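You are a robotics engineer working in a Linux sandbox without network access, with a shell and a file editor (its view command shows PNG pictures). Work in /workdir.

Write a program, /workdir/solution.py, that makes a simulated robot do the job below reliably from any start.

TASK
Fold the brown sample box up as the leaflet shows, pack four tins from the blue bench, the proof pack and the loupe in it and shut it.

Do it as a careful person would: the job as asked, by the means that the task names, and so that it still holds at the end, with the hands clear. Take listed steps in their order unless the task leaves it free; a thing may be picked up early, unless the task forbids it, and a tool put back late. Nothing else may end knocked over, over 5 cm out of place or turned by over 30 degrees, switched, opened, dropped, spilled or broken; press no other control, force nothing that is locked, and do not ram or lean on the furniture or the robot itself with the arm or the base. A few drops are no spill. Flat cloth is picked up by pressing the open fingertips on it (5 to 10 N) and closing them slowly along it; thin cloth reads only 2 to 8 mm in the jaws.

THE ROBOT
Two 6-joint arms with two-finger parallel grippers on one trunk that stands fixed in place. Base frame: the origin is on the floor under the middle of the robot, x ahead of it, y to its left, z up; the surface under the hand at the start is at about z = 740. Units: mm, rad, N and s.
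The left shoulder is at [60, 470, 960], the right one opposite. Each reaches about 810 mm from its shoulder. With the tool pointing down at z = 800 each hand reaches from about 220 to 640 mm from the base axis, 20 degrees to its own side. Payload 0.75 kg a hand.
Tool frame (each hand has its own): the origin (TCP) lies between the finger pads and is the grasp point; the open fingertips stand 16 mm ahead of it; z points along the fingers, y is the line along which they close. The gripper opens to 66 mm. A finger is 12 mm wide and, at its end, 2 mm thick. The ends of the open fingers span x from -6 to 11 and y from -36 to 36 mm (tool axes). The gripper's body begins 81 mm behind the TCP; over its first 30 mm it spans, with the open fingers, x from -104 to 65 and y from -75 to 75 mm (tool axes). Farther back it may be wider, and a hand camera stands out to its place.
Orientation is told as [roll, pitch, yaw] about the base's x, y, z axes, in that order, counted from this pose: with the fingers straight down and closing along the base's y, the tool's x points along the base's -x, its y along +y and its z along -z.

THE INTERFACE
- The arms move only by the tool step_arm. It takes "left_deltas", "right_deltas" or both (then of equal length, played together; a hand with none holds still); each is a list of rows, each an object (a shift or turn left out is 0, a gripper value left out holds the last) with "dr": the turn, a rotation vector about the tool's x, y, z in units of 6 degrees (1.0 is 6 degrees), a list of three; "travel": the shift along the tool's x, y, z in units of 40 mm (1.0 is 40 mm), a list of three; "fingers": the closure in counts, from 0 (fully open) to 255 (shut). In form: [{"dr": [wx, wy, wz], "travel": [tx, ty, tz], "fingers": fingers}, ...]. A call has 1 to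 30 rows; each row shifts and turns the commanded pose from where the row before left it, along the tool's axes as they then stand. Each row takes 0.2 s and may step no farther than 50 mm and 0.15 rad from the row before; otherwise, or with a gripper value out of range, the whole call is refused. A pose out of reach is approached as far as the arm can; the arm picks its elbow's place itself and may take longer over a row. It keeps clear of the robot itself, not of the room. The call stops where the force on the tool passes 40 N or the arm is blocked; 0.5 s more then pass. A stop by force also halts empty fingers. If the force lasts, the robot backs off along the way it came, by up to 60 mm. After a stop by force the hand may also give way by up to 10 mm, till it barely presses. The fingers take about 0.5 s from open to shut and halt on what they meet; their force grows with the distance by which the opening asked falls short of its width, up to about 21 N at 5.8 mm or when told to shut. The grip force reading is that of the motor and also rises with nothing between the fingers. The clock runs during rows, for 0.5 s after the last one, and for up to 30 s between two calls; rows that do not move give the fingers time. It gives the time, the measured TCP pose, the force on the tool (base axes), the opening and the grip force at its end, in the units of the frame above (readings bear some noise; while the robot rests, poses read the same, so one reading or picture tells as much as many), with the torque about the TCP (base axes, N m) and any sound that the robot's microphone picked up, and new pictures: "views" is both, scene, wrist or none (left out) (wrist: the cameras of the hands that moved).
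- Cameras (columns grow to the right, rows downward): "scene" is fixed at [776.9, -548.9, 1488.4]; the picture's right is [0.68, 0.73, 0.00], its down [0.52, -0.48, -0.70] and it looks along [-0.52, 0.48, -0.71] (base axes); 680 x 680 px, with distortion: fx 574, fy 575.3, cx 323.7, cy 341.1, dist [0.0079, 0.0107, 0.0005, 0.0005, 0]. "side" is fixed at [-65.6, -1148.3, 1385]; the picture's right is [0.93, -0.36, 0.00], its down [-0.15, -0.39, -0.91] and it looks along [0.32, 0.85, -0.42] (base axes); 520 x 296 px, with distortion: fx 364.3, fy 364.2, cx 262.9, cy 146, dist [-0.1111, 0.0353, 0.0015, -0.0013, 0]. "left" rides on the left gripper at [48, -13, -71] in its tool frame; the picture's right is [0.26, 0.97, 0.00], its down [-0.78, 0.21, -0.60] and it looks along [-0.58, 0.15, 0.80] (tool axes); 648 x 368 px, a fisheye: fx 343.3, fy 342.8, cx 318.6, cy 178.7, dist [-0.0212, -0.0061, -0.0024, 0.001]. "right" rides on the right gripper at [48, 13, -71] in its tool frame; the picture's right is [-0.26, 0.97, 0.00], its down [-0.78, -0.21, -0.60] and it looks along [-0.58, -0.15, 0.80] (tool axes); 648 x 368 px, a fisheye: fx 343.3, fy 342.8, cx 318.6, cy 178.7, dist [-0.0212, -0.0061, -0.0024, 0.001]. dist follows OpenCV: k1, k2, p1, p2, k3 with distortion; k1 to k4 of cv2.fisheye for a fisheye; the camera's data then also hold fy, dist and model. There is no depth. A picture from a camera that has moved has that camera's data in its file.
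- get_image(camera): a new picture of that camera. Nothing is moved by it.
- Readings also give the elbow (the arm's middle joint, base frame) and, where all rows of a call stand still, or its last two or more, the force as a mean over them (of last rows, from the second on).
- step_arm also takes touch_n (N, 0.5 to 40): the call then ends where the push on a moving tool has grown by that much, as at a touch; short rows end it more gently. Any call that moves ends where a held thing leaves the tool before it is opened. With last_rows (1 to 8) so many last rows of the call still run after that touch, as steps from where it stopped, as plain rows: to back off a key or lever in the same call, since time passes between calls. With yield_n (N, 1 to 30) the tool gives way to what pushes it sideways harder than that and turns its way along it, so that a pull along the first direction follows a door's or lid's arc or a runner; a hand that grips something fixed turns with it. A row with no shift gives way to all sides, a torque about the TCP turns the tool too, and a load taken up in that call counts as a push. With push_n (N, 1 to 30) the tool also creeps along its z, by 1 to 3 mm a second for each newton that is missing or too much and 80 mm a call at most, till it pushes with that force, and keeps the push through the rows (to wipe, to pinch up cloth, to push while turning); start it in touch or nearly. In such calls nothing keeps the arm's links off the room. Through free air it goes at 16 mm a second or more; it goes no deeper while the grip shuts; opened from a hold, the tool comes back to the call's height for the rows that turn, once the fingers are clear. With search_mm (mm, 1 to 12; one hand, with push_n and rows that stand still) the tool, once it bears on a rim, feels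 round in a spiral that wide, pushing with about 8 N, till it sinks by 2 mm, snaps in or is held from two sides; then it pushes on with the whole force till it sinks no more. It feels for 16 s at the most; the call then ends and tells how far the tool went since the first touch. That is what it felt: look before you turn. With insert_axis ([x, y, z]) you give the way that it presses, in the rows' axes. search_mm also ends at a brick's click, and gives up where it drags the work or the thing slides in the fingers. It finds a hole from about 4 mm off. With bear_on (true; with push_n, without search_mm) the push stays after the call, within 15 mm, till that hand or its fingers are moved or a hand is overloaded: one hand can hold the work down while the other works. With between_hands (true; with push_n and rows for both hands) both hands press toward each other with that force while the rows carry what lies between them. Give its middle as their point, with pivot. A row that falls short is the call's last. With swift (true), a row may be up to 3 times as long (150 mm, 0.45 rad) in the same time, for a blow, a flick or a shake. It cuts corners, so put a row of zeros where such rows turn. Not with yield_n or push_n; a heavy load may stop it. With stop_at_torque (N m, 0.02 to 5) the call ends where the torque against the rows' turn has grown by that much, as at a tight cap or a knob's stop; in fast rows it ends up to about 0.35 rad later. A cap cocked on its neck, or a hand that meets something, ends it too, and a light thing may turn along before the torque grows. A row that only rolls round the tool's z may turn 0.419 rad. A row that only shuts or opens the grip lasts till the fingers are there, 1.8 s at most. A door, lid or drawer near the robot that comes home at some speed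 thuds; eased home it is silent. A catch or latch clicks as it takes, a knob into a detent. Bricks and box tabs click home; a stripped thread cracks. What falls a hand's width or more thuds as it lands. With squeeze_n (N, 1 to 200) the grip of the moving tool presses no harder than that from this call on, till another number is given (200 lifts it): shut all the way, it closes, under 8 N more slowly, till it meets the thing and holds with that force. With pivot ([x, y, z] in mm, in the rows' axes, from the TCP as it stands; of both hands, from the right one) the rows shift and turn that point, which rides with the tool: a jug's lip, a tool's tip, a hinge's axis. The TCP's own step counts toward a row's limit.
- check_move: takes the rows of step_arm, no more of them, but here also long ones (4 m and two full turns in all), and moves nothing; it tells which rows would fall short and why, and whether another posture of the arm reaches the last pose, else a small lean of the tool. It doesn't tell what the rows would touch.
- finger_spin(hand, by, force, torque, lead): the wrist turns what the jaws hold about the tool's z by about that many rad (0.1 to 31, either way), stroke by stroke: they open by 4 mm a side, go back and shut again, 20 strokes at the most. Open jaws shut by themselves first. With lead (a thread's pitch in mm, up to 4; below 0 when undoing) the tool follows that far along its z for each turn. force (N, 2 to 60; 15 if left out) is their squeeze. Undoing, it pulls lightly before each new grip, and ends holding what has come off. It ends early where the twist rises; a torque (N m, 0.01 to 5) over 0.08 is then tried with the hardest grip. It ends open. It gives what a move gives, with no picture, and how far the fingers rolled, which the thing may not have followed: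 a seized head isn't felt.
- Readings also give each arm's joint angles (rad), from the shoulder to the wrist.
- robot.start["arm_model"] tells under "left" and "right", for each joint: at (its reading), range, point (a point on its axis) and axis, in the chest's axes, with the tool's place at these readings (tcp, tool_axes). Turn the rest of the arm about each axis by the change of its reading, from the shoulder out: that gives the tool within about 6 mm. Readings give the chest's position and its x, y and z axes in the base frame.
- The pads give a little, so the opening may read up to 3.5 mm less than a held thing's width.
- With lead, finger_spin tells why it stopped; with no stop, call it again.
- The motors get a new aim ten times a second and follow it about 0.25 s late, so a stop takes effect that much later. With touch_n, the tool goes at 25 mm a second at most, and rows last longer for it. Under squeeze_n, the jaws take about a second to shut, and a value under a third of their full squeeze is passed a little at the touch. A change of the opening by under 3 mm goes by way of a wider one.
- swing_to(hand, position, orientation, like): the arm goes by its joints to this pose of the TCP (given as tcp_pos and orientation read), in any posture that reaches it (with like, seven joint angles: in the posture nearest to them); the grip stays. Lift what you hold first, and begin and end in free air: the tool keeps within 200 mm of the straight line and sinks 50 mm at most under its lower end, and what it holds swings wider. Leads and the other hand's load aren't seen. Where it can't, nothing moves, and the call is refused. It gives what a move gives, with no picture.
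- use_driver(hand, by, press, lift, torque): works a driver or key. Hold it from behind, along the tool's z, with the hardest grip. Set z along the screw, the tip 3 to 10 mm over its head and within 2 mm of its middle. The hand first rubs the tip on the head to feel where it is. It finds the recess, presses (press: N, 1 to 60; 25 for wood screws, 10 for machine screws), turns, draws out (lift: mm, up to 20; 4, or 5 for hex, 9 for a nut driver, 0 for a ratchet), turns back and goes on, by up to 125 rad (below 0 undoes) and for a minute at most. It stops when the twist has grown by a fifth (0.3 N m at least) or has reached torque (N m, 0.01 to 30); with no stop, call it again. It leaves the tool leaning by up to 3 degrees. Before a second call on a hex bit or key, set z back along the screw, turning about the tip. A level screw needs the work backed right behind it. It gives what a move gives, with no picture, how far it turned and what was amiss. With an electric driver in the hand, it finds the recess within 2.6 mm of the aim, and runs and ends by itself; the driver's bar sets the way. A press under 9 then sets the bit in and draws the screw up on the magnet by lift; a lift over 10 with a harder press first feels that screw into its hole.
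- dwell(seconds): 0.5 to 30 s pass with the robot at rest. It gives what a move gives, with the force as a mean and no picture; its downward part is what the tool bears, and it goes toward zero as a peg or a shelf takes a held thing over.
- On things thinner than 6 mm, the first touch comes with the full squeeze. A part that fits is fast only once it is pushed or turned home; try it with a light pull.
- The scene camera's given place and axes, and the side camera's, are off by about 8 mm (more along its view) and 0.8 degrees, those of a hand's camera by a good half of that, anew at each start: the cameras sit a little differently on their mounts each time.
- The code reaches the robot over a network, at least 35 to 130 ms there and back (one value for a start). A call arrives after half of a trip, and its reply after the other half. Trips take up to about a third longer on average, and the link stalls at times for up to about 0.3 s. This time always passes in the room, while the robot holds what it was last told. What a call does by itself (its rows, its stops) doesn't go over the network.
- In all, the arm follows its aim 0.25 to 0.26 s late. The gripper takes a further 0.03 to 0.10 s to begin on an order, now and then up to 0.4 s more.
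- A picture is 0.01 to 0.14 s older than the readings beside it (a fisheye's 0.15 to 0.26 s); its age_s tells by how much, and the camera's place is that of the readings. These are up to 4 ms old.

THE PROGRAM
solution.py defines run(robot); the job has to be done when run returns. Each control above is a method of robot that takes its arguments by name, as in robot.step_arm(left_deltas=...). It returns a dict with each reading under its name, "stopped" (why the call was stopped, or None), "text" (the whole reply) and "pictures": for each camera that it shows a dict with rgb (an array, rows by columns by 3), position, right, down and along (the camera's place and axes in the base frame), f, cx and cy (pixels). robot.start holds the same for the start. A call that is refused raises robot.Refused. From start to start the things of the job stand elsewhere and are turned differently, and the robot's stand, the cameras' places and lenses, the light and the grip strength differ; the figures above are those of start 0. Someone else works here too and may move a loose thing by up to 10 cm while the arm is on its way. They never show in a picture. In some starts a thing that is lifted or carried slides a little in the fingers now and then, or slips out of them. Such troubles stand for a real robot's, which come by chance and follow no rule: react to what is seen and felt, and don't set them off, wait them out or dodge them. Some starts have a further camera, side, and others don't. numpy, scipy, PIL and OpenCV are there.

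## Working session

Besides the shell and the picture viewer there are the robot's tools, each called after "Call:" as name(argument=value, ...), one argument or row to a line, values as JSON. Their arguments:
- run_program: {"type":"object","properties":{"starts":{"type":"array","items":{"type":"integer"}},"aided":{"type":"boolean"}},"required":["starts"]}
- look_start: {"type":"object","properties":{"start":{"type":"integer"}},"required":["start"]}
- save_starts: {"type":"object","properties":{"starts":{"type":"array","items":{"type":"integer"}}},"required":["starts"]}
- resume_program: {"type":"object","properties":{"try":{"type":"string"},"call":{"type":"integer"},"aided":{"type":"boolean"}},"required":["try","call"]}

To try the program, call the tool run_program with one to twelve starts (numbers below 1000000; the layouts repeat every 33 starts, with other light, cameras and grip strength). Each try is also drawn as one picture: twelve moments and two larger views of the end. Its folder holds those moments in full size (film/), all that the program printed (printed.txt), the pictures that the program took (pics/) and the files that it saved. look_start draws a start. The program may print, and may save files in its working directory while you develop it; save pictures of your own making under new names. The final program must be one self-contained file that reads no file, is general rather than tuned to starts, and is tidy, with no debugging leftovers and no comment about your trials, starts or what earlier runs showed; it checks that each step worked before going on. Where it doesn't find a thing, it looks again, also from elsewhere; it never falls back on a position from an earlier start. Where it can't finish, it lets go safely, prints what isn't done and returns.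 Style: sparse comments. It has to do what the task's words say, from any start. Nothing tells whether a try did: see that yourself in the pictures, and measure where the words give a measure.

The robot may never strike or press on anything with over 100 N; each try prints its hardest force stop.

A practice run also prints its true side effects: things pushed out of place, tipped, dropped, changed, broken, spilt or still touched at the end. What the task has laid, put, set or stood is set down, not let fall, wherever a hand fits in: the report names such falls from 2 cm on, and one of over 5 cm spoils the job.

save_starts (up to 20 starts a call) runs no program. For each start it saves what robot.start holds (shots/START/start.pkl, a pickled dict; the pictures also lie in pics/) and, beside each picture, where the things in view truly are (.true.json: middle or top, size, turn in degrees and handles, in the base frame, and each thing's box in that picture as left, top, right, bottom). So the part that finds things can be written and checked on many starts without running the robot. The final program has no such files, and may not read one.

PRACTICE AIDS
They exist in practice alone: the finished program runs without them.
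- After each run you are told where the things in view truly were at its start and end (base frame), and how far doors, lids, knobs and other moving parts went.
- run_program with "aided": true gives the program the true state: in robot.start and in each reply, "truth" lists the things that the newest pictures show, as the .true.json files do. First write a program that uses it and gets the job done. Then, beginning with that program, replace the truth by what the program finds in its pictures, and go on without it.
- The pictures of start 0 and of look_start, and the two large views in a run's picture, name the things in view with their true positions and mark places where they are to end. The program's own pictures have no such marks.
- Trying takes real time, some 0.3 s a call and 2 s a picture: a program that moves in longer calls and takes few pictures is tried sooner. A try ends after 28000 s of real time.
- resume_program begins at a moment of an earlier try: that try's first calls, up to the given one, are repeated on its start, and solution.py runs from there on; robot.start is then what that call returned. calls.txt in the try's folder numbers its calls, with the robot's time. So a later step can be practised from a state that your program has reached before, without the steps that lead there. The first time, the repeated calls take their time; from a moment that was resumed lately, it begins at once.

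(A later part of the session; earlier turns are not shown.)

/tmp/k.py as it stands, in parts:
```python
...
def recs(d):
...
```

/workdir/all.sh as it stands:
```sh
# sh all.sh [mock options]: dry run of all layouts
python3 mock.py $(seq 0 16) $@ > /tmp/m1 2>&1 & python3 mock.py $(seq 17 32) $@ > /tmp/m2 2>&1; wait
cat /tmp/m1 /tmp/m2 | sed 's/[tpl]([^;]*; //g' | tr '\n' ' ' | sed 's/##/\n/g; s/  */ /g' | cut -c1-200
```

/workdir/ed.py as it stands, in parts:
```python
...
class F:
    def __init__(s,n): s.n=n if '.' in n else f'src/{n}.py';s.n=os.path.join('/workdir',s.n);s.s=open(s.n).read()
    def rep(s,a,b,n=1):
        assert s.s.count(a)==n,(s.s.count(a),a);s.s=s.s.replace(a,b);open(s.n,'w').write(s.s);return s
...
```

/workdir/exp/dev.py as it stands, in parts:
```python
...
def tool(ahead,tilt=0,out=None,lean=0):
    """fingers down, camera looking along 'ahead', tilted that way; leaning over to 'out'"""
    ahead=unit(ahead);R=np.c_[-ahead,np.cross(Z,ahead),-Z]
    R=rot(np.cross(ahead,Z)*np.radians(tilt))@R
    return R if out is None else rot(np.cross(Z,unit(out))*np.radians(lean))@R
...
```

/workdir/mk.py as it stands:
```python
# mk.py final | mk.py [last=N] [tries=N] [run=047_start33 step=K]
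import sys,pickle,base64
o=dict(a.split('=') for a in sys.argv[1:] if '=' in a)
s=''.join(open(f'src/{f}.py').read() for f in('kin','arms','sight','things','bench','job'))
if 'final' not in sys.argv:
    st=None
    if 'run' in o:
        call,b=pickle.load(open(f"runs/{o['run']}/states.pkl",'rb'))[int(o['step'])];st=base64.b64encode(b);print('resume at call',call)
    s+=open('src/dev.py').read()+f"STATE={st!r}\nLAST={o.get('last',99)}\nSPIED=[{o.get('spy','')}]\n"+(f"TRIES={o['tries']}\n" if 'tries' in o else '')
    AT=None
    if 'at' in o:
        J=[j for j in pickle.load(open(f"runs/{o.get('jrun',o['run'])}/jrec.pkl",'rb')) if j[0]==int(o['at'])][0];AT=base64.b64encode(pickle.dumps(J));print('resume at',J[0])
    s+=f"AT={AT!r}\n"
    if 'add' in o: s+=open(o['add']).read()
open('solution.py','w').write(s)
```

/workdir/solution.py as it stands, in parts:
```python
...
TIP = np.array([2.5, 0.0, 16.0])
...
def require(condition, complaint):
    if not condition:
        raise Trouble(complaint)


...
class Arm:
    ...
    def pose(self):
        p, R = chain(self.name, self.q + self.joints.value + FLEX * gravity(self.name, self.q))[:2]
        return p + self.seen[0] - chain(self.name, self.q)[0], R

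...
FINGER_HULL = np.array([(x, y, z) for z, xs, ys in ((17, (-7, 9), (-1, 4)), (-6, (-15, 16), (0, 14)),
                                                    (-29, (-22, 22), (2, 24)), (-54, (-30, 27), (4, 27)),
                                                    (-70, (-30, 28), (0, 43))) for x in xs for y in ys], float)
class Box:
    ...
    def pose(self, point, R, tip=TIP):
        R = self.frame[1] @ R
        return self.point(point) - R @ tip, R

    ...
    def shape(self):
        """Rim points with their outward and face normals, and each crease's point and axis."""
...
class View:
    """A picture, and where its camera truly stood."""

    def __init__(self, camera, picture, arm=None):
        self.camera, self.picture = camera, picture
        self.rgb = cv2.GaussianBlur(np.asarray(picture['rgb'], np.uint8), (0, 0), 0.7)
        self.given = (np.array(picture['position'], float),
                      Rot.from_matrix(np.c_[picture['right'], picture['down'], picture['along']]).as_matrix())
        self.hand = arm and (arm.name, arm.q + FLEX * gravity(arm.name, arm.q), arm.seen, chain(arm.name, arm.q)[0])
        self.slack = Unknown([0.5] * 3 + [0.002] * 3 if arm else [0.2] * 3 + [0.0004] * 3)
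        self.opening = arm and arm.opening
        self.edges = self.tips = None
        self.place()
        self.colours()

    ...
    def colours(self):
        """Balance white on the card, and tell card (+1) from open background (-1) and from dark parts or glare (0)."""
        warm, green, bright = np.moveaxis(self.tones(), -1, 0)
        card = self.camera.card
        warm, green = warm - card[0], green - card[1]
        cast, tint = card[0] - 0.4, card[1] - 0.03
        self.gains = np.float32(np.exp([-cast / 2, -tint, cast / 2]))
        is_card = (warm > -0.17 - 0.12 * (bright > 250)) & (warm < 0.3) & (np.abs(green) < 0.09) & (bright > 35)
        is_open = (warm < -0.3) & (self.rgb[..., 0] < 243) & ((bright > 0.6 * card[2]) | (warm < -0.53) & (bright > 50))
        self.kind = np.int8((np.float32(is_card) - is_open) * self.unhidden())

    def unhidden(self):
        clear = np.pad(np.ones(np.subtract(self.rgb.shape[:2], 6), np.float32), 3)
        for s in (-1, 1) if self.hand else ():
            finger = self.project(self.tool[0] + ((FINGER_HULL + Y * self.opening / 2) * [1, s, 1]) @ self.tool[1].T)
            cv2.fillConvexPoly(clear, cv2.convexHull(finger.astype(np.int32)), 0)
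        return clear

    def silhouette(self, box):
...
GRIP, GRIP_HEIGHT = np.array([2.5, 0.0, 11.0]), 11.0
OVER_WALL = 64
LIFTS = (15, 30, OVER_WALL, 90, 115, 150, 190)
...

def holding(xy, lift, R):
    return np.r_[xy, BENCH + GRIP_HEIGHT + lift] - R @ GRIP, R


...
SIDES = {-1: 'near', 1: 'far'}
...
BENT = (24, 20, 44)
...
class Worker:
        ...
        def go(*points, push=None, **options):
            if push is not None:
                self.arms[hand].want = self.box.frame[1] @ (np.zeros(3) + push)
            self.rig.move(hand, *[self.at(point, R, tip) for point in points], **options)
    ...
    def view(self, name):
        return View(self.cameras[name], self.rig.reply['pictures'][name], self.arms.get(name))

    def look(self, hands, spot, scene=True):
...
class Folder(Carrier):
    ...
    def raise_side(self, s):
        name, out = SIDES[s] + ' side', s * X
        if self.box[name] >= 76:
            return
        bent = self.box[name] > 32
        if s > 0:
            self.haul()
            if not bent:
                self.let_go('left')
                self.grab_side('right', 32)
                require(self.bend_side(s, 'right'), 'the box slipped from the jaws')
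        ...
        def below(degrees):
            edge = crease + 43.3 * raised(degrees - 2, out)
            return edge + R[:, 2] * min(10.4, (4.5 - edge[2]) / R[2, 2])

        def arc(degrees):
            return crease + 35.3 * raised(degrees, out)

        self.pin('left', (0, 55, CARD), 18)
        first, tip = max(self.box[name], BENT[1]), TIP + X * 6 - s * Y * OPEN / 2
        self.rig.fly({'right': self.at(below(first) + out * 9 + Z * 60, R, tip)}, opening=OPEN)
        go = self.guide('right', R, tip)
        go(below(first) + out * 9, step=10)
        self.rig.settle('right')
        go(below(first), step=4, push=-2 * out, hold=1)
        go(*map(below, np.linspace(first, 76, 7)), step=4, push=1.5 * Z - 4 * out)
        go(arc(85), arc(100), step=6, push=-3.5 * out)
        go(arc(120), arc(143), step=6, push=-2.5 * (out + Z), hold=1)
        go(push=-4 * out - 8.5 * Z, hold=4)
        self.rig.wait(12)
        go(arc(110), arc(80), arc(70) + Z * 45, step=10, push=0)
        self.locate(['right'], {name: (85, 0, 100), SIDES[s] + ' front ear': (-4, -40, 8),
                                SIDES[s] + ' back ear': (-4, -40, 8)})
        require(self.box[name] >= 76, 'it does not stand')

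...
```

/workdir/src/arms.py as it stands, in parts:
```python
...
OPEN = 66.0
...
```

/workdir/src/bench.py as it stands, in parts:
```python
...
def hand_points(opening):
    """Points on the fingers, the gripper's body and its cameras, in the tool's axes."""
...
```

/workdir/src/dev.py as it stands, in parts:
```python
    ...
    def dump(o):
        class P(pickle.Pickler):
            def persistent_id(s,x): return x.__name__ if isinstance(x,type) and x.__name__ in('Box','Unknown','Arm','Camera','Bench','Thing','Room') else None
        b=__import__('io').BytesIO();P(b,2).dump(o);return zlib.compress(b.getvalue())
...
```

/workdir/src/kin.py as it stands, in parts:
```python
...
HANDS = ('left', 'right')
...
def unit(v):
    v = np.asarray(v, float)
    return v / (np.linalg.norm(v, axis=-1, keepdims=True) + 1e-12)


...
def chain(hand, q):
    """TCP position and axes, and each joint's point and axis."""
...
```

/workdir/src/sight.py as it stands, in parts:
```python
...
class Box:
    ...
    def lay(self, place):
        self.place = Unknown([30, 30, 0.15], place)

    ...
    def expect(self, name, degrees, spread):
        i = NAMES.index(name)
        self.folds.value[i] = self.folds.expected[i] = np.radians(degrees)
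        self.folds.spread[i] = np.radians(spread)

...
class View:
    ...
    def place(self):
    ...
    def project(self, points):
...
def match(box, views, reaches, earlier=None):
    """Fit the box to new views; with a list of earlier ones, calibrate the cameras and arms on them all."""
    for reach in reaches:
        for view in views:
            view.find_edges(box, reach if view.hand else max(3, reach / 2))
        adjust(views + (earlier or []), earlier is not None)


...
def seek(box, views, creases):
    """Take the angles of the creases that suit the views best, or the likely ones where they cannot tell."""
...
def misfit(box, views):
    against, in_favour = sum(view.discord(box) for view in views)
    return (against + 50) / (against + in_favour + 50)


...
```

View /workdir/view/c.png

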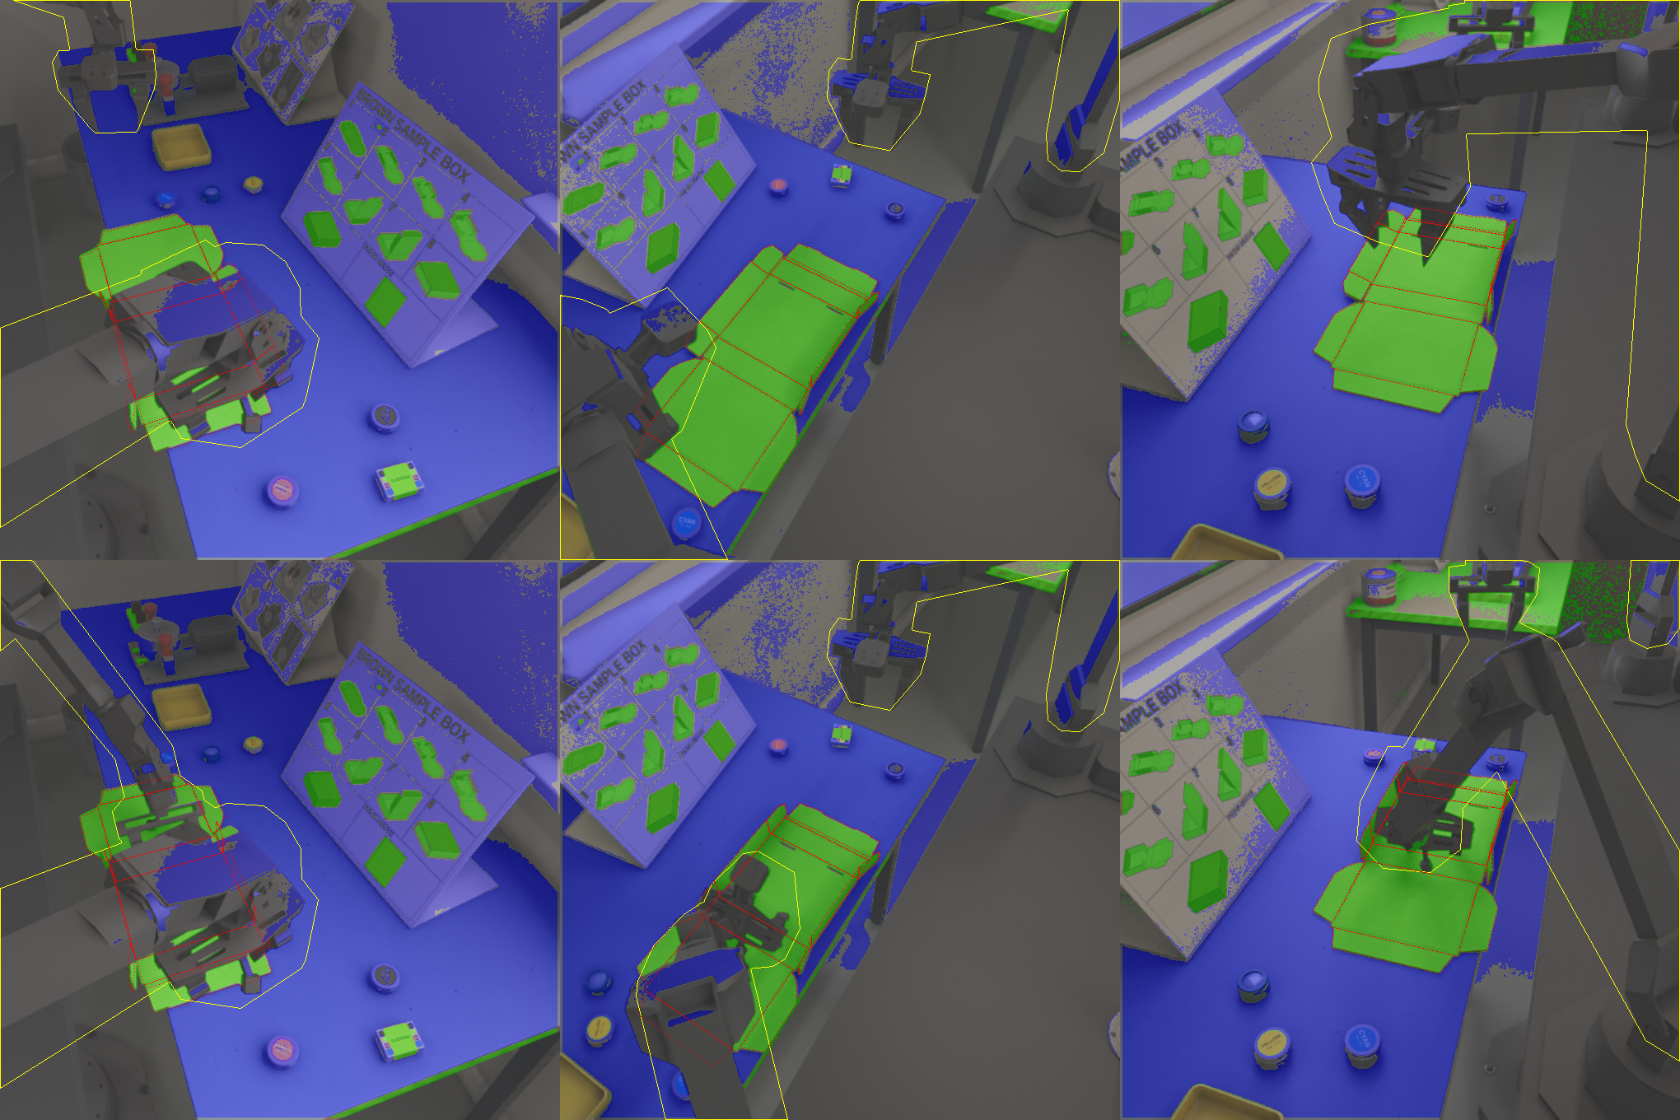

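```bash
cd /workdir && nproc && cat exp/rec.py - > /tmp/k.py <<'EOF'
TN={'back wall':'back','lid':'lid','lid flap':'flap','inner wall':'inner','front wall':'front','wall top':'top','left lid wing':'near wing','right lid wing':'far wing','left side':'near side','right side':'far side','left back ear':'near back ear','right back ear':'far back ear','left front ear':'near front ear','right front ear':'far front ear'}
def armmask(v,reply,R1=50):
    m=np.zeros(v.kind.shape,np.uint8)
    ball=np.array([unit(d) for d in itertools.product((-1,0,1),repeat=3)])
    for h in HANDS:
        if v.hand and v.hand[0]==h: continue
        q=np.delete(reply[h+'_joint angles'],2);p,R,pts,_=chain(h,q)
        joints=[pts[1],pts[2],pts[3],p-R[:,2]*110]
        hulls=[np.r_[a+ball*R1,b+ball*R1] for a,b in zip(joints,joints[1:])]+[p+hand_points(OPEN)@R.T]
        for hl in hulls:
            if ((hl-v.eye)@v.axes[:,2]>0).all(): cv2.fillConvexPoly(m,cv2.convexHull(v.project(hl).astype(np.int32)),1)
    return m
def one(d):
  cv2.setNumThreads(1);out=[]
  for call,a,box0,V,reply in recs(d):
    cr=a[1] if len(a)>1 and a[1] else {}
    T={TN[t['name'][17:]]:t['now'] for t in reply.get('truth',[]) if t['name'][17:] in TN}
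    res=[]
    for mode in (0,1,2):
        for v in V:
            if mode==1 and not v.hand or mode==2 and v.hand: v.kind[(armmask(v,reply)>0)&(v.kind<0)]=0
            v.slack.value[:]=0;v.place()
        box=copy.deepcopy(box0);box.lay(box.place.value)
        for n,an in cr.items(): box.expect(n,an[0],6)
        match(box,V,(20,12));seek(box,V,cr);match(box,V,(12,6,3))
        res.append(({n:box[n] for n in cr},misfit(box,V),box.place.value.copy()))
    out.append((d,call,T,res))
  return out
from multiprocessing import Pool
ds=sorted(glob.glob('runs/079_*')+glob.glob('runs/086_*')+glob.glob('runs/077_*'))
ds=[d for d in ds if glob.glob(d+'/pics/*.png')]
R=sum(Pool(4).map(one,ds,1),[])
pickle.dump(R,open('/tmp/R.pkl','wb'))
E=[]
for d,call,T,res in R:
    for n in res[0][0]:
        v=[r[0][n] for r in res]
        if n in T: E.append([x-T[n] for x in v])
        if max(v)-min(v)>4 or n in T and abs(v[1]-T[n])>12: print(d[5:],call,n,'true',T.get(n),np.round(v),np.round([r[1] for r in res],3))
E=np.abs(E);print(len(E),E.mean(0),(E>10).sum(0),np.mean([[r[1] for r in x[3]] for x in R],0))
EOF
time OMP_NUM_THREADS=1 python3 /tmp/k.py
```

```text
2
077_start200 372 near wing true None [80. 76. 75.] [0.009 0.009 0.009]
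077_start203 118 near back ear true -14.3 [-15.  -6.  -6.] [0.011 0.004 0.004]
077_start203 173 far back ear true -0.6 [-0. -4. -4.] [0.012 0.004 0.004]
077_start206 298 flap true 75.1 [77. 65. 65.] [0.018 0.007 0.007]
077_start209 189 near back ear true 85.5 [94. 88. 88.] [0.063 0.006 0.005]
077_start209 323 near wing true None [79. 73. 73.] [0.046 0.006 0.007]
077_start212 258 top true None [51. 46. 46.] [0.062 0.061 0.061]
077_start212 287 front true None [93. 88. 89.] [0.009 0.008 0.008]
077_start215 208 far back ear true -1.0 [-4. -4. -0.] [0.008 0.006 0.006]
077_start215 396 back true None [25. 31. 31.] [0.005 0.006 0.006]
077_start215 531 lid true None [88. 96. 96.] [0.007 0.005 0.005]
077_start224 287 top true None [56. 49. 48.] [0.163 0.162 0.164]
077_start224 375 flap true 74.6 [74. 69. 69.] [0.046 0.006 0.006]
077_start224 542 lid true None [87. 96. 96.] [0.013 0.006 0.006]
077_start228 371 far wing true None [80. 78. 84.] [0.03  0.02  0.017]
077_start228 536 lid true 61.1 [68. 62. 62.] [0.052 0.009 0.01 ]
077_start228 557 lid true None [96. 88. 88.] [0.005 0.005 0.005]
079_start297 388 far wing true None [79. 71. 71.] [0.004 0.005 0.005]
079_start306 313 far wing true None [78. 69. 69.] [0.047 0.023 0.023]
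079_start306 322 near wing true None [83. 72. 72.] [0.047 0.021 0.02 ]
079_start306 341 flap true 73.3 [66. 75. 66.] [0.028 0.005 0.005]
079_start306 473 lid true 62.8 [64. 63. 67.] [0.095 0.098 0.038]
079_start306 495 lid true None [89. 96. 96.] [0.07  0.006 0.006]
079_start309 282 top true None [40. 34. 34.] [0.014 0.041 0.039]
079_start309 363 flap true 74.7 [75. 67. 75.] [0.005 0.005 0.005]
079_start312 321 flap true 78.5 [82. 82. 74.] [0.052 0.068 0.07 ]
079_start315 169 near back ear true -15.7 [ 2. -4. -4.] [0.01  0.004 0.004]
079_start315 388 flap true 73.2 [75. 83. 83.] [0.044 0.006 0.006]
079_start318 241 top true None [40. 49. 49.] [0.201 0.159 0.158]
079_start318 479 lid true None [87. 96. 96.] [0.059 0.006 0.006]
079_start324 137 near back ear true -18.6 [-17.   1.   1.] [0.021 0.021 0.021]
086_start3321 155 far side true None [41. 27. 27.] [0.049 0.013 0.013]
086_start3321 173 far side true 20.7 [90. 23. 23.] [0.082 0.013 0.013]
086_start3321 173 far front ear true None [-4.  1.  1.] [0.082 0.013 0.013]
317 [1.45435254 1.34514147 1.38857104] [2 4 3] [0.02026072 0.01058277 0.01067683]
real	6m10.953s
user	12m1.476s
sys	0m3.630s
```

```bash
cd /workdir && cat > /tmp/e.py <<'EOF'
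from ed import F
j=F('job')
j.rep("""        return View(self.cameras[name], self.rig.reply['pictures'][name], self.arms.get(name))
""","""        in_the_way = [] if name in HANDS else [hull for arm in self.arms.values() for hull in limbs(arm)]
        return View(self.cameras[name], self.rig.reply['pictures'][name], self.arms.get(name), in_the_way)
""")
j.rep("first, tip = max(self.box[name], BENT[1]), TIP","first, tip = np.clip(self.box[name], 20, 26), TIP")
j.rep("""        go(push=-4 * out - 8.5 * Z, hold=4)
""","""        go(push=-4 * out - 8.5 * Z, hold=4)
        require((arm.goal[0] - arm.pose[0]) @ out < 11, 'the finger has missed it')
""")
j.rep("""        name, out = SIDES[s] + ' side', s * X
""","""        name, out, arm = SIDES[s] + ' side', s * X, self.arms['right']
""")
b=F('bench')
b.rep("OVER_WALL = 64","OVER_WALL = 60")
b.rep('''def holding(xy, lift, R):''','''def limbs(arm):
    """Points round each link of an arm, and round its hand."""
    p, R, points, _ = chain(arm.name, arm.q)
    ball, joints = 50 * unit(list(itertools.product((-1, 0, 1), repeat=3))), [*points[1:4], p - 110 * R[:, 2]]
    return [np.r_[a + ball, b + ball] for a, b in zip(joints, joints[1:])] + [p + hand_points(OPEN) @ R.T]


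def holding(xy, lift, R):''')
s=F('sight')
s.rep("""    def __init__(self, camera, picture, arm=None):
        self.camera, self.picture = camera, picture
""","""    def __init__(self, camera, picture, arm=None, in_the_way=()):
        self.camera, self.picture, self.in_the_way = camera, picture, in_the_way
""")
s.rep("""        self.kind = np.int8((np.float32(is_card) - is_open) * self.unhidden())

    def unhidden(self):
        clear = np.pad(np.ones(np.subtract(self.rgb.shape[:2], 6), np.float32), 3)
        for s in (-1, 1) if self.hand else ():
            finger = self.project(self.tool[0] + ((FINGER_HULL + Y * self.opening / 2) * [1, s, 1]) @ self.tool[1].T)
            cv2.fillConvexPoly(clear, cv2.convexHull(finger.astype(np.int32)), 0)
        return clear
""","""        self.kind = np.int8((is_card - is_open * self.clear_of(self.in_the_way)) * self.unhidden())

    def clear_of(self, hulls):
        clear = np.pad(np.ones(np.subtract(self.rgb.shape[:2], 6), np.float32), 3)
        for hull in hulls:
            cv2.fillConvexPoly(clear, cv2.convexHull(self.project(hull).astype(np.int32)), 0)
        return clear

    def unhidden(self):
        return self.clear_of(self.tool[0] + ((FINGER_HULL + Y * self.opening / 2) * [1, s, 1]) @ self.tool[1].T
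                             for s in (-1, 1) if self.hand)
""")
s.rep("from open background (-1) and from dark parts or glare (0).","from open background (-1) and from the arms or glare (0).")
EOF
cat ed.py; PYTHONPATH=. python3 /tmp/e.py
python3 mk.py && time sh all.sh jit=12 sh=10 | grep -v "END OK"; python3 mk.py final && diff solution.py final_v3.py; awk 'length>120' solution.py; cp solution.py final_v4.py
```

```text
import os
class F:
    def __init__(s,n): s.n=n if '.' in n else f'src/{n}.py';s.n=os.path.join('/workdir',s.n);s.s=open(s.n).read()
    def rep(s,a,b,n=1):
        assert s.s.count(a)==n,(s.s.count(a),a);s.s=s.s.replace(a,b);open(s.n,'w').write(s.s);return s
    def cut(s,a,b,new):
        i=s.s.index(a);j=s.s.index(b,i);s.s=s.s[:i]+new+s.s[j:];open(s.n,'w').write(s.s);return s

 0 Attempt 1 to raise the near side failed: the finger has missed it Attempt 2 to raise the near side failed: the finger has missed it Attempt 3 to raise the near side failed: the finger has missed it
 1 Attempt 1 to raise the near side failed: the finger has missed it Attempt 2 to raise the near side failed: the finger has missed it Attempt 3 to raise the near side failed: the finger has missed it
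 2 Attempt 1 to raise the near side failed: the finger has missed it Attempt 2 to raise the near side failed: the finger has missed it Attempt 3 to raise the near side failed: the finger has missed it
 3 Attempt 1 to raise the near side failed: the finger has missed it Attempt 2 to raise the near side failed: the finger has missed it Attempt 3 to raise the near side failed: the finger has missed it
 4 Attempt 1 to raise the near side failed: the finger has missed it Attempt 2 to raise the near side failed: the finger has missed it Attempt 3 to raise the near side failed: the finger has missed it
 5 Attempt 1 to raise the near side failed: the finger has missed it Attempt 2 to raise the near side failed: the finger has missed it Attempt 3 to raise the near side failed: the finger has missed it
 6 Attempt 1 to raise the near side failed: the finger has missed it Attempt 2 to raise the near side failed: the finger has missed it Attempt 3 to raise the near side failed: the finger has missed it
 7 Attempt 1 to raise the near side failed: the finger has missed it Attempt 2 to raise the near side failed: the finger has missed it Attempt 3 to raise the near side failed: the finger has missed it
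 8 Attempt 1 to raise the near side failed: the finger has missed it Attempt 2 to raise the near side failed: the finger has missed it Attempt 3 to raise the near side failed: the finger has missed it
 9 Attempt 1 to raise the near side failed: the finger has missed it Attempt 2 to raise the near side failed: the finger has missed it Attempt 3 to raise the near side failed: the finger has missed it
 10 Attempt 1 to raise the near side failed: the finger has missed it Attempt 2 to raise the near side failed: the finger has missed it Attempt 3 to raise the near side failed: the finger has missed i
 11 Attempt 1 to raise the near side failed: the finger has missed it Attempt 2 to raise the near side failed: the finger has missed it Attempt 3 to raise the near side failed: the finger has missed i
 12 Attempt 1 to raise the near side failed: the finger has missed it Attempt 2 to raise the near side failed: the finger has missed it Attempt 3 to raise the near side failed: the finger has missed i
 13 Attempt 1 to raise the near side failed: the finger has missed it Attempt 2 to raise the near side failed: the finger has missed it Attempt 3 to raise the near side failed: the finger has missed i
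 14 Attempt 1 to raise the near side failed: the finger has missed it Attempt 2 to raise the near side failed: the finger has missed it Attempt 3 to raise the near side failed: the finger has missed i
 15 Attempt 1 to raise the near side failed: the finger has missed it Attempt 2 to raise the near side failed: the finger has missed it Attempt 3 to raise the near side failed: the finger has missed i
 16 Attempt 1 to raise the near side failed: the finger has missed it Attempt 2 to raise the near side failed: the finger has missed it Attempt 3 to raise the near side failed: the finger has missed i
 17 Attempt 1 to raise the near side failed: the finger has missed it Attempt 2 to raise the near side failed: the finger has missed it Attempt 3 to raise the near side failed: the finger has missed i
 18 Attempt 1 to raise the near side failed: the finger has missed it Attempt 2 to raise the near side failed: the finger has missed it Attempt 3 to raise the near side failed: the finger has missed i
 19 Attempt 1 to raise the near side failed: the finger has missed it Attempt 2 to raise the near side failed: the finger has missed it Attempt 3 to raise the near side failed: the finger has missed i
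 20 Attempt 1 to raise the near side failed: the finger has missed it Attempt 2 to raise the near side failed: the finger has missed it Attempt 3 to raise the near side failed: the finger has missed i
 21 Attempt 1 to raise the near side failed: the finger has missed it Attempt 2 to raise the near side failed: the finger has missed it Attempt 3 to raise the near side failed: the finger has missed i
 22 Attempt 1 to raise the near side failed: the finger has missed it Attempt 2 to raise the near side failed: the finger has missed it Attempt 3 to raise the near side failed: the finger has missed i
 23 Attempt 1 to raise the near side failed: the finger has missed it Attempt 2 to raise the near side failed: the finger has missed it Attempt 3 to raise the near side failed: the finger has missed i
 24 Attempt 1 to raise the near side failed: the finger has missed it Attempt 2 to raise the near side failed: the finger has missed it Attempt 3 to raise the near side failed: the finger has missed i
 25 Attempt 1 to raise the near side failed: the finger has missed it Attempt 2 to raise the near side failed: the finger has missed it Attempt 3 to raise the near side failed: the finger has missed i
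 26 Attempt 1 to raise the near side failed: the finger has missed it Attempt 2 to raise the near side failed: the finger has missed it Attempt 3 to raise the near side failed: the finger has missed i
 27 Attempt 1 to raise the near side failed: the finger has missed it Attempt 2 to raise the near side failed: the finger has missed it Attempt 3 to raise the near side failed: the finger has missed i
 28 Attempt 1 to raise the near side failed: the finger has missed it Attempt 2 to raise the near side failed: the finger has missed it Attempt 3 to raise the near side failed: the finger has missed i
 29 Attempt 1 to raise the near side failed: the finger has missed it Attempt 2 to raise the near side failed: the finger has missed it Attempt 3 to raise the near side failed: the finger has missed i
 30 Attempt 1 to raise the near side failed: the finger has missed it Attempt 2 to raise the near side failed: the finger has missed it Attempt 3 to raise the near side failed: the finger has missed i
 31 Attempt 1 to raise the near side failed: the finger has missed it Attempt 2 to raise the near side failed: the finger has missed it Attempt 3 to raise the near side failed: the finger has missed i
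 32 Attempt 1 to raise the near side failed: the finger has missed it Attempt 2 to raise the near side failed: the finger has missed it Attempt 3 to raise the near side failed: the finger has missed i
448,449c448,449
<     def __init__(self, camera, picture, arm=None, in_the_way=()):
<         self.camera, self.picture, self.in_the_way = camera, picture, in_the_way
---
>     def __init__(self, camera, picture, arm=None):
>         self.camera, self.picture = camera, picture
502c502
<         """Balance white on the card, and tell card (+1) from open background (-1) and from the arms or glare (0)."""
---
>         """Balance white on the card, and tell card (+1) from open background (-1) and from dark parts or glare (0)."""
510c510
<         self.kind = np.int8((is_card - is_open * self.clear_of(self.in_the_way)) * self.unhidden())
---
>         self.kind = np.int8((np.float32(is_card) - is_open) * self.unhidden())
512c512
<     def clear_of(self, hulls):
---
>     def unhidden(self):
514,515c514,516
<         for hull in hulls:
<             cv2.fillConvexPoly(clear, cv2.convexHull(self.project(hull).astype(np.int32)), 0)
---
>         for s in (-1, 1) if self.hand else ():
>             finger = self.project(self.tool[0] + ((FINGER_HULL + Y * self.opening / 2) * [1, s, 1]) @ self.tool[1].T)
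>             cv2.fillConvexPoly(clear, cv2.convexHull(finger.astype(np.int32)), 0)
518,521d518
<     def unhidden(self):
<         return self.clear_of(self.tool[0] + ((FINGER_HULL + Y * self.opening / 2) * [1, s, 1]) @ self.tool[1].T
<                              for s in (-1, 1) if self.hand)
< 
824c821
< OVER_WALL = 60
---
> OVER_WALL = 64
856,862d852
< def limbs(arm):
<     """Points round each link of an arm, and round its hand."""
<     p, R, points, _ = chain(arm.name, arm.q)
<     ball, joints = 50 * unit(list(itertools.product((-1, 0, 1), repeat=3))), [*points[1:4], p - 110 * R[:, 2]]
<     return [np.r_[a + ball, b + ball] for a, b in zip(joints, joints[1:])] + [p + hand_points(OPEN) @ R.T]
< 
< 
1109,1110c1099
<         in_the_way = [] if name in HANDS else [hull for arm in self.arms.values() for hull in limbs(arm)]
<         return View(self.cameras[name], self.rig.reply['pictures'][name], self.arms.get(name), in_the_way)
---
>         return View(self.cameras[name], self.rig.reply['pictures'][name], self.arms.get(name))
1470c1459
<         name, out, arm = SIDES[s] + ' side', s * X, self.arms['right']
---
>         name, out = SIDES[s] + ' side', s * X
1497c1486
<         first, tip = np.clip(self.box[name], 20, 26), TIP + X * 6 - s * Y * OPEN / 2
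---
>         first, tip = max(self.box[name], BENT[1]), TIP + X * 6 - s * Y * OPEN / 2
1507d1495
<         require((arm.goal[0] - arm.pose[0]) @ out < 11, 'the finger has missed it')
real	2m12.088s
user	4m3.369s
sys	0m2.654s
```

```bash
cd /workdir && grep -n "does not stand" mock.py
```

```text
16:        g.look=look;G['require']=lambda c,t:require(c or t=='the wall does not stand',t)
```

```bash
cd /workdir && sed -i "s/t=='the wall does not stand'/t in('the wall does not stand','the finger has missed it')/" mock.py && python3 mk.py && time sh all.sh jit=12 sh=10 | grep -v "END OK"; python3 mk.py final; cmp solution.py final_v4.py
```

```text
real	4m0.704s
user	7m43.032s
sys	0m4.153s
```

Call:
run_program(
  starts=[3321,3301,3304,3307,3310,3313,3316,3319,3322,3325,3328,3331],
  aided=false,
)

```text
start 3321: the program ran to its end; ended at 777 s after 347 calls; force stops 2, the hardest at 54 N; side effects: none; picture: runs/087_start3321/film.png
truly, at the start (base frame, mm): brown sample box middle [460.0, -37.0, 741.0], turned -10.0 degrees; tin middle [620.0, 338.0, 749.0], turned 77.0 degrees; brown sample box inside top [460.0, -36.0, 743.0], turned -10.0 degrees; tin middle [432.0, 351.0, 749.0], turned -55.0 degrees; tin middle [618.0, -253.0, 749.0], turned -117.0 degrees; tin middle [433.0, -306.0, 749.0], turned -42.0 degrees; proof pack middle [590.0, -346.0, 749.0], turned 175.0 degrees; loupe middle [500.0, 316.0, 749.0], turned 173.0 degrees; brown sample box left front ear middle [324.0, -122.0, 741.0], turned to -0.0 degrees (shut 90.0, open 0.0); brown sample box left side middle [342.0, -17.0, 741.0], turned to 0.0 degrees (shut 90.0, open 0.0); brown sample box front wall middle [442.0, -140.0, 741.0], turned to -0.0 degrees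 (shut 90.0, open 0.0); brown sample box wall top middle [437.0, -165.0, 741.0], turned to -0.0 degrees (shut 90.0, open 0.0); brown sample box inner wall middle [433.0, -190.0, 741.0], turned to 0.0 degrees (shut 90.0, open 0.0); brown sample box left back ear middle [360.0, 85.0, 741.0], turned to 0.0 degrees (shut 90.0, open 0.0); brown sample box left lid wing middle [388.0, 185.0, 741.0], turned to 0.0 degrees (shut 90.0, open 0.0); brown sample box back wall middle [478.0, 65.0, 741.0], turned to -0.0 degrees (shut 90.0, open 0.0)
truly, at the end (base frame, mm): brown sample box middle [376.0, -28.0, 741.0], turned 4.0 degrees; tin middle [620.0, 338.0, 749.0], turned 77.0 degrees; brown sample box inside top [376.0, -26.0, 743.0], turned 4.0 degrees; tin middle [432.0, 351.0, 749.0], turned -55.0 degrees; tin middle [618.0, -253.0, 749.0], turned -117.0 degrees; tin middle [433.0, -306.0, 749.0], turned -42.0 degrees; proof pack middle [590.0, -346.0, 749.0], turned 175.0 degrees; loupe middle [499.0, 351.0, 749.0], turned 172.0 degrees; brown sample box lid flap middle [353.0, 268.0, 760.0], turned to 0.7 degrees (shut 90.0, open 0.0); brown sample box inner wall middle [383.0, -124.0, 797.0], turned to 59.2 degrees (shut 90.0, open 0.0); brown sample box wall top middle [384.0, -140.0, 779.0], turned to 29.6 degrees (shut 90.0, open 0.0); brown sample box lid middle [360.0, 174.0, 752.0], turned to 0.2 degrees (shut 90.0, open 0.0); brown sample box front wall middle [383.0, -124.0, 759.0], turned to 48.6 degrees (shut 90.0, open 0.0); brown sample box right lid wing middle [469.0, 186.0, 753.0], turned to 1.0 degrees (shut 90.0, open 0.0); brown sample box left front ear middle [313.0, -114.0, 766.0], turned to 84.1 degrees (shut 90.0, open 0.0); brown sample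 box left lid wing middle [251.0, 169.0, 753.0], turned to 0.9 degrees (shut 90.0, open 0.0)
truly, parts that move: brown sample box left front ear turns from 90 (shut) to 0 (open) degrees: -0 at the start, -35 to 109.7 on the way, 84.1 at the end; brown sample box left side turns from 90 (shut) to 0 (open) degrees: 0 at the start, 0 to 148.2 on the way, 86.7 at the end; brown sample box front wall turns from 90 (shut) to 0 (open) degrees: -0 at the start, -0 to 89.7 on the way, 48.6 at the end; brown sample box wall top turns from 90 (shut) to 0 (open) degrees: -0 at the start, -0 to 84.7 on the way, 29.6 at the end; brown sample box inner wall turns from 90 (shut) to 0 (open) degrees: 0 at the start, 0 to 124.6 on the way, 59.2 at the end; brown sample box left back ear turns from 90 (shut) to 0 (open) degrees: 0 at the start, -34.9 to 154.3 on the way, 85.8 at the end; brown sample box left lid wing turns from 90 (shut) to 0 (open) degrees: 0 at the start, 0 to 1.4 on the way, 0.9 at the end; brown sample box back wall turns from 90 (shut) to 0 (open) degrees: -0 at the start, -0.3 to 23.7 on the way, 4.8 at the end
Attempt 1 to roll the inner wall over failed: it does not close on the ears
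Attempt 2 to roll the inner wall over failed: it does not close on the ears
Attempt 3 to roll the inner wall over failed: stopped in row 12 (right hand): the force on the tool passed its limit at 40 N (the readings are from after the stop); the commanded pose is now the measured one
Attempt 4 to roll the inner wall over failed: stopped in row 6 (right hand): the force on the tool passed its limit at 54 N (the readings are from after the stop); the commanded pose is now the measured one
Attempt 5 to roll the inner wall over failed: it does not close on the ears
Not done: roll the inner wall over; raise the back wall; fold the far wing in; fold the near wing in; fold the flap in; pack thing 1 of 6; pack thing 2 of 6; pack thing 3 of 6; pack thing 4 of 6; pack thing 5 of 6; pack thing 6 of 6; shut the lid; push the box in from the edge of the bench

start 3301: the program ran to its end; ended at 1128 s after 523 calls; force stops 0; side effects: none; picture: runs/087_start3301/film.png
truly, at the start (base frame, mm): brown sample box middle [375.0, -132.0, 741.0], turned 1.0 degrees; tin middle [449.0, -369.0, 749.0], turned 19.0 degrees; brown sample box inside top [375.0, -130.0, 743.0], turned 1.0 degrees; tin middle [448.0, 247.0, 749.0], turned -13.0 degrees; tin middle [377.0, -361.0, 749.0], turned 73.0 degrees; tin middle [561.0, 218.0, 749.0], turned 127.0 degrees; proof pack middle [320.0, -445.0, 749.0], turned 138.0 degrees; loupe middle [319.0, 249.0, 749.0], turned -85.0 degrees; brown sample box lid middle [372.0, 71.0, 741.0], turned to 0.0 degrees (shut 90.0, open 0.0); brown sample box left lid wing middle [263.0, 73.0, 741.0], turned to 0.0 degrees (shut 90.0, open 0.0); brown sample box lid flap middle [371.0, 166.0, 741.0], turned to 0.0 degrees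 (shut 90.0, open 0.0); brown sample box back wall middle [374.0, -28.0, 741.0], turned to -0.0 degrees (shut 90.0, open 0.0); brown sample box front wall middle [376.0, -236.0, 741.0], turned to -0.0 degrees (shut 90.0, open 0.0); brown sample box right lid wing middle [482.0, 76.0, 741.0], turned to 0.0 degrees (shut 90.0, open 0.0); brown sample box wall top middle [377.0, -262.0, 741.0], turned to -0.0 degrees (shut 90.0, open 0.0); brown sample box left back ear middle [255.0, -30.0, 741.0], turned to 0.0 degrees (shut 90.0, open 0.0)
truly, at the end (base frame, mm): brown sample box middle [377.0, -21.0, 741.0], turned 1.0 degrees; tin middle [323.0, 5.0, 752.0], turned -22.0 degrees; brown sample box inside top [377.0, -19.0, 743.0], turned 1.0 degrees; tin middle [433.0, -45.0, 752.0], turned 64.0 degrees; tin middle [320.0, -47.0, 752.0], turned 14.0 degrees; tin middle [377.0, 8.0, 752.0], turned 164.0 degrees; proof pack middle [376.0, -50.0, 752.0], turned 92.0 degrees; loupe middle [422.0, 17.0, 752.0], turned 149.0 degrees; brown sample box wall top middle [378.0, -99.0, 787.0], turned to 89.8 degrees (shut 90.0, open 0.0); scrap tray middle [410.0, 425.0, 752.0], turned -93.0 degrees; brown sample box front wall middle [378.0, -103.0, 764.0], turned to 89.3 degrees (shut 90.0, open 0.0); brown sample box inner wall middle [378.0, -95.0, 764.0], turned to 89.3 degrees (shut 90.0, open 0.0); brown sample box left front ear middle [310.0, -100.0, 764.0], turned to 89.6 degrees (shut 90.0, open 0.0); brown sample box lid flap middle [378.0, -92.0, 762.0], turned to 88.1 degrees (shut 90.0, open 0.0); brown sample box right front ear middle [446.0, -98.0, 764.0], turned to 89.6 degrees (shut 90.0, open 0.0); brown sample box back wall middle [375.0, 61.0, 764.0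], turned to 90.3 degrees (shut 90.0, open 0.0)
truly, parts that move: brown sample box lid turns from 90 (shut) to 0 (open) degrees: 0 at the start, -7.8 to 92.2 on the way, 92.2 at the end; brown sample box left lid wing turns from 90 (shut) to 0 (open) degrees: 0 at the start, 0 to 135 on the way, 87.5 at the end; brown sample box lid flap turns from 90 (shut) to 0 (open) degrees: 0 at the start, -27.3 to 129.2 on the way, 88.1 at the end; brown sample box back wall turns from 90 (shut) to 0 (open) degrees: -0 at the start, -0.1 to 90.6 on the way, 90.3 at the end; brown sample box front wall turns from 90 (shut) to 0 (open) degrees: -0 at the start, -0 to 90.4 on the way, 89.3 at the end; brown sample box right lid wing turns from 90 (shut) to 0 (open) degrees: 0 at the start, 0 to 135.1 on the way, 87 at the end; brown sample box wall top turns from 90 (shut) to 0 (open) degrees: -0 at the start, -0 to 97 on the way, 89.8 at the end; brown sample box left back ear turns from 90 (shut) to 0 (open) degrees: 0 at the start, -30.3 to 155 on the way, 90 at the end
The box is folded, packed and shut.

start 3304: the program ran to its end; ended at 1286 s after 608 calls; force stops 0; side effects: none; picture: runs/087_start3304/film.png
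truly, at the start (base frame, mm): brown sample box middle [478.0, -78.0, 741.0], turned 17.0 degrees; tin middle [621.0, 284.0, 749.0], turned -37.0 degrees; brown sample box inside top [478.0, -76.0, 743.0], turned 17.0 degrees; tin middle [306.0, -177.0, 749.0], turned -115.0 degrees; tin middle [549.0, -310.0, 749.0], turned -103.0 degrees; tin middle [361.0, 309.0, 749.0], turned -89.0 degrees; proof pack middle [386.0, -289.0, 749.0], turned -155.0 degrees; loupe middle [433.0, 379.0, 749.0], turned 171.0 degrees; brown sample box left lid wing middle [313.0, 87.0, 741.0], turned to 0.0 degrees (shut 90.0, open 0.0); brown sample box lid middle [418.0, 117.0, 741.0], turned to 0.0 degrees (shut 90.0, open 0.0); brown sample box lid flap middle [391.0, 207.0, 741.0], turned to 0.0 degrees (shut 90.0, open 0.0); brown sample box left back ear middle [334.0, -14.0, 741.0], turned to 0.0 degrees (shut 90.0, open 0.0); brown sample box back wall middle [448.0, 22.0, 741.0], turned to -0.0 degrees (shut 90.0, open 0.0); brown sample box left side middle [364.0, -113.0, 741.0], turned to 0.0 degrees (shut 90.0, open 0.0); brown sample box right lid wing middle [522.0, 152.0, 741.0], turned to 0.0 degrees (shut 90.0, open 0.0); brown sample box left front ear middle [396.0, -215.0, 741.0], turned to -0.0 degrees (shut 90.0, open 0.0)
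truly, at the end (base frame, mm): brown sample box middle [372.0, -24.0, 741.0], turned -1.0 degrees; tin middle [375.0, 11.0, 752.0], turned -65.0 degrees; brown sample box inside top [372.0, -22.0, 743.0], turned -1.0 degrees; tin middle [315.0, -44.0, 752.0], turned -134.0 degrees; tin middle [426.0, -49.0, 752.0], turned -113.0 degrees; tin middle [426.0, 8.0, 752.0], turned -60.0 degrees; proof pack middle [376.0, -49.0, 752.0], turned -90.0 degrees; loupe middle [326.0, 7.0, 752.0], turned -142.0 degrees; brown sample box wall top middle [371.0, -103.0, 787.0], turned to 89.8 degrees (shut 90.0, open 0.0); brown sample box front wall middle [371.0, -106.0, 764.0], turned to 89.3 degrees (shut 90.0, open 0.0); brown sample box inner wall middle [371.0, -99.0, 764.0], turned to 89.3 degrees (shut 90.0, open 0.0); brown sample box left front ear middle [303.0, -102.0, 764.0], turned to 89.6 degrees (shut 90.0, open 0.0); brown sample box lid flap middle [371.0, -95.0, 762.0], turned to 87.9 degrees (shut 90.0, open 0.0); brown sample box right front ear middle [439.0, -103.0, 764.0], turned to 89.6 degrees (shut 90.0, open 0.0); brown sample box back wall middle [373.0, 57.0, 764.0], turned to 90.2 degrees (shut 90.0, open 0.0); brown sample box left back ear middle [302.0, 55.0, 764.0], turned to 90.0 degrees (shut 90.0, open 0.0)
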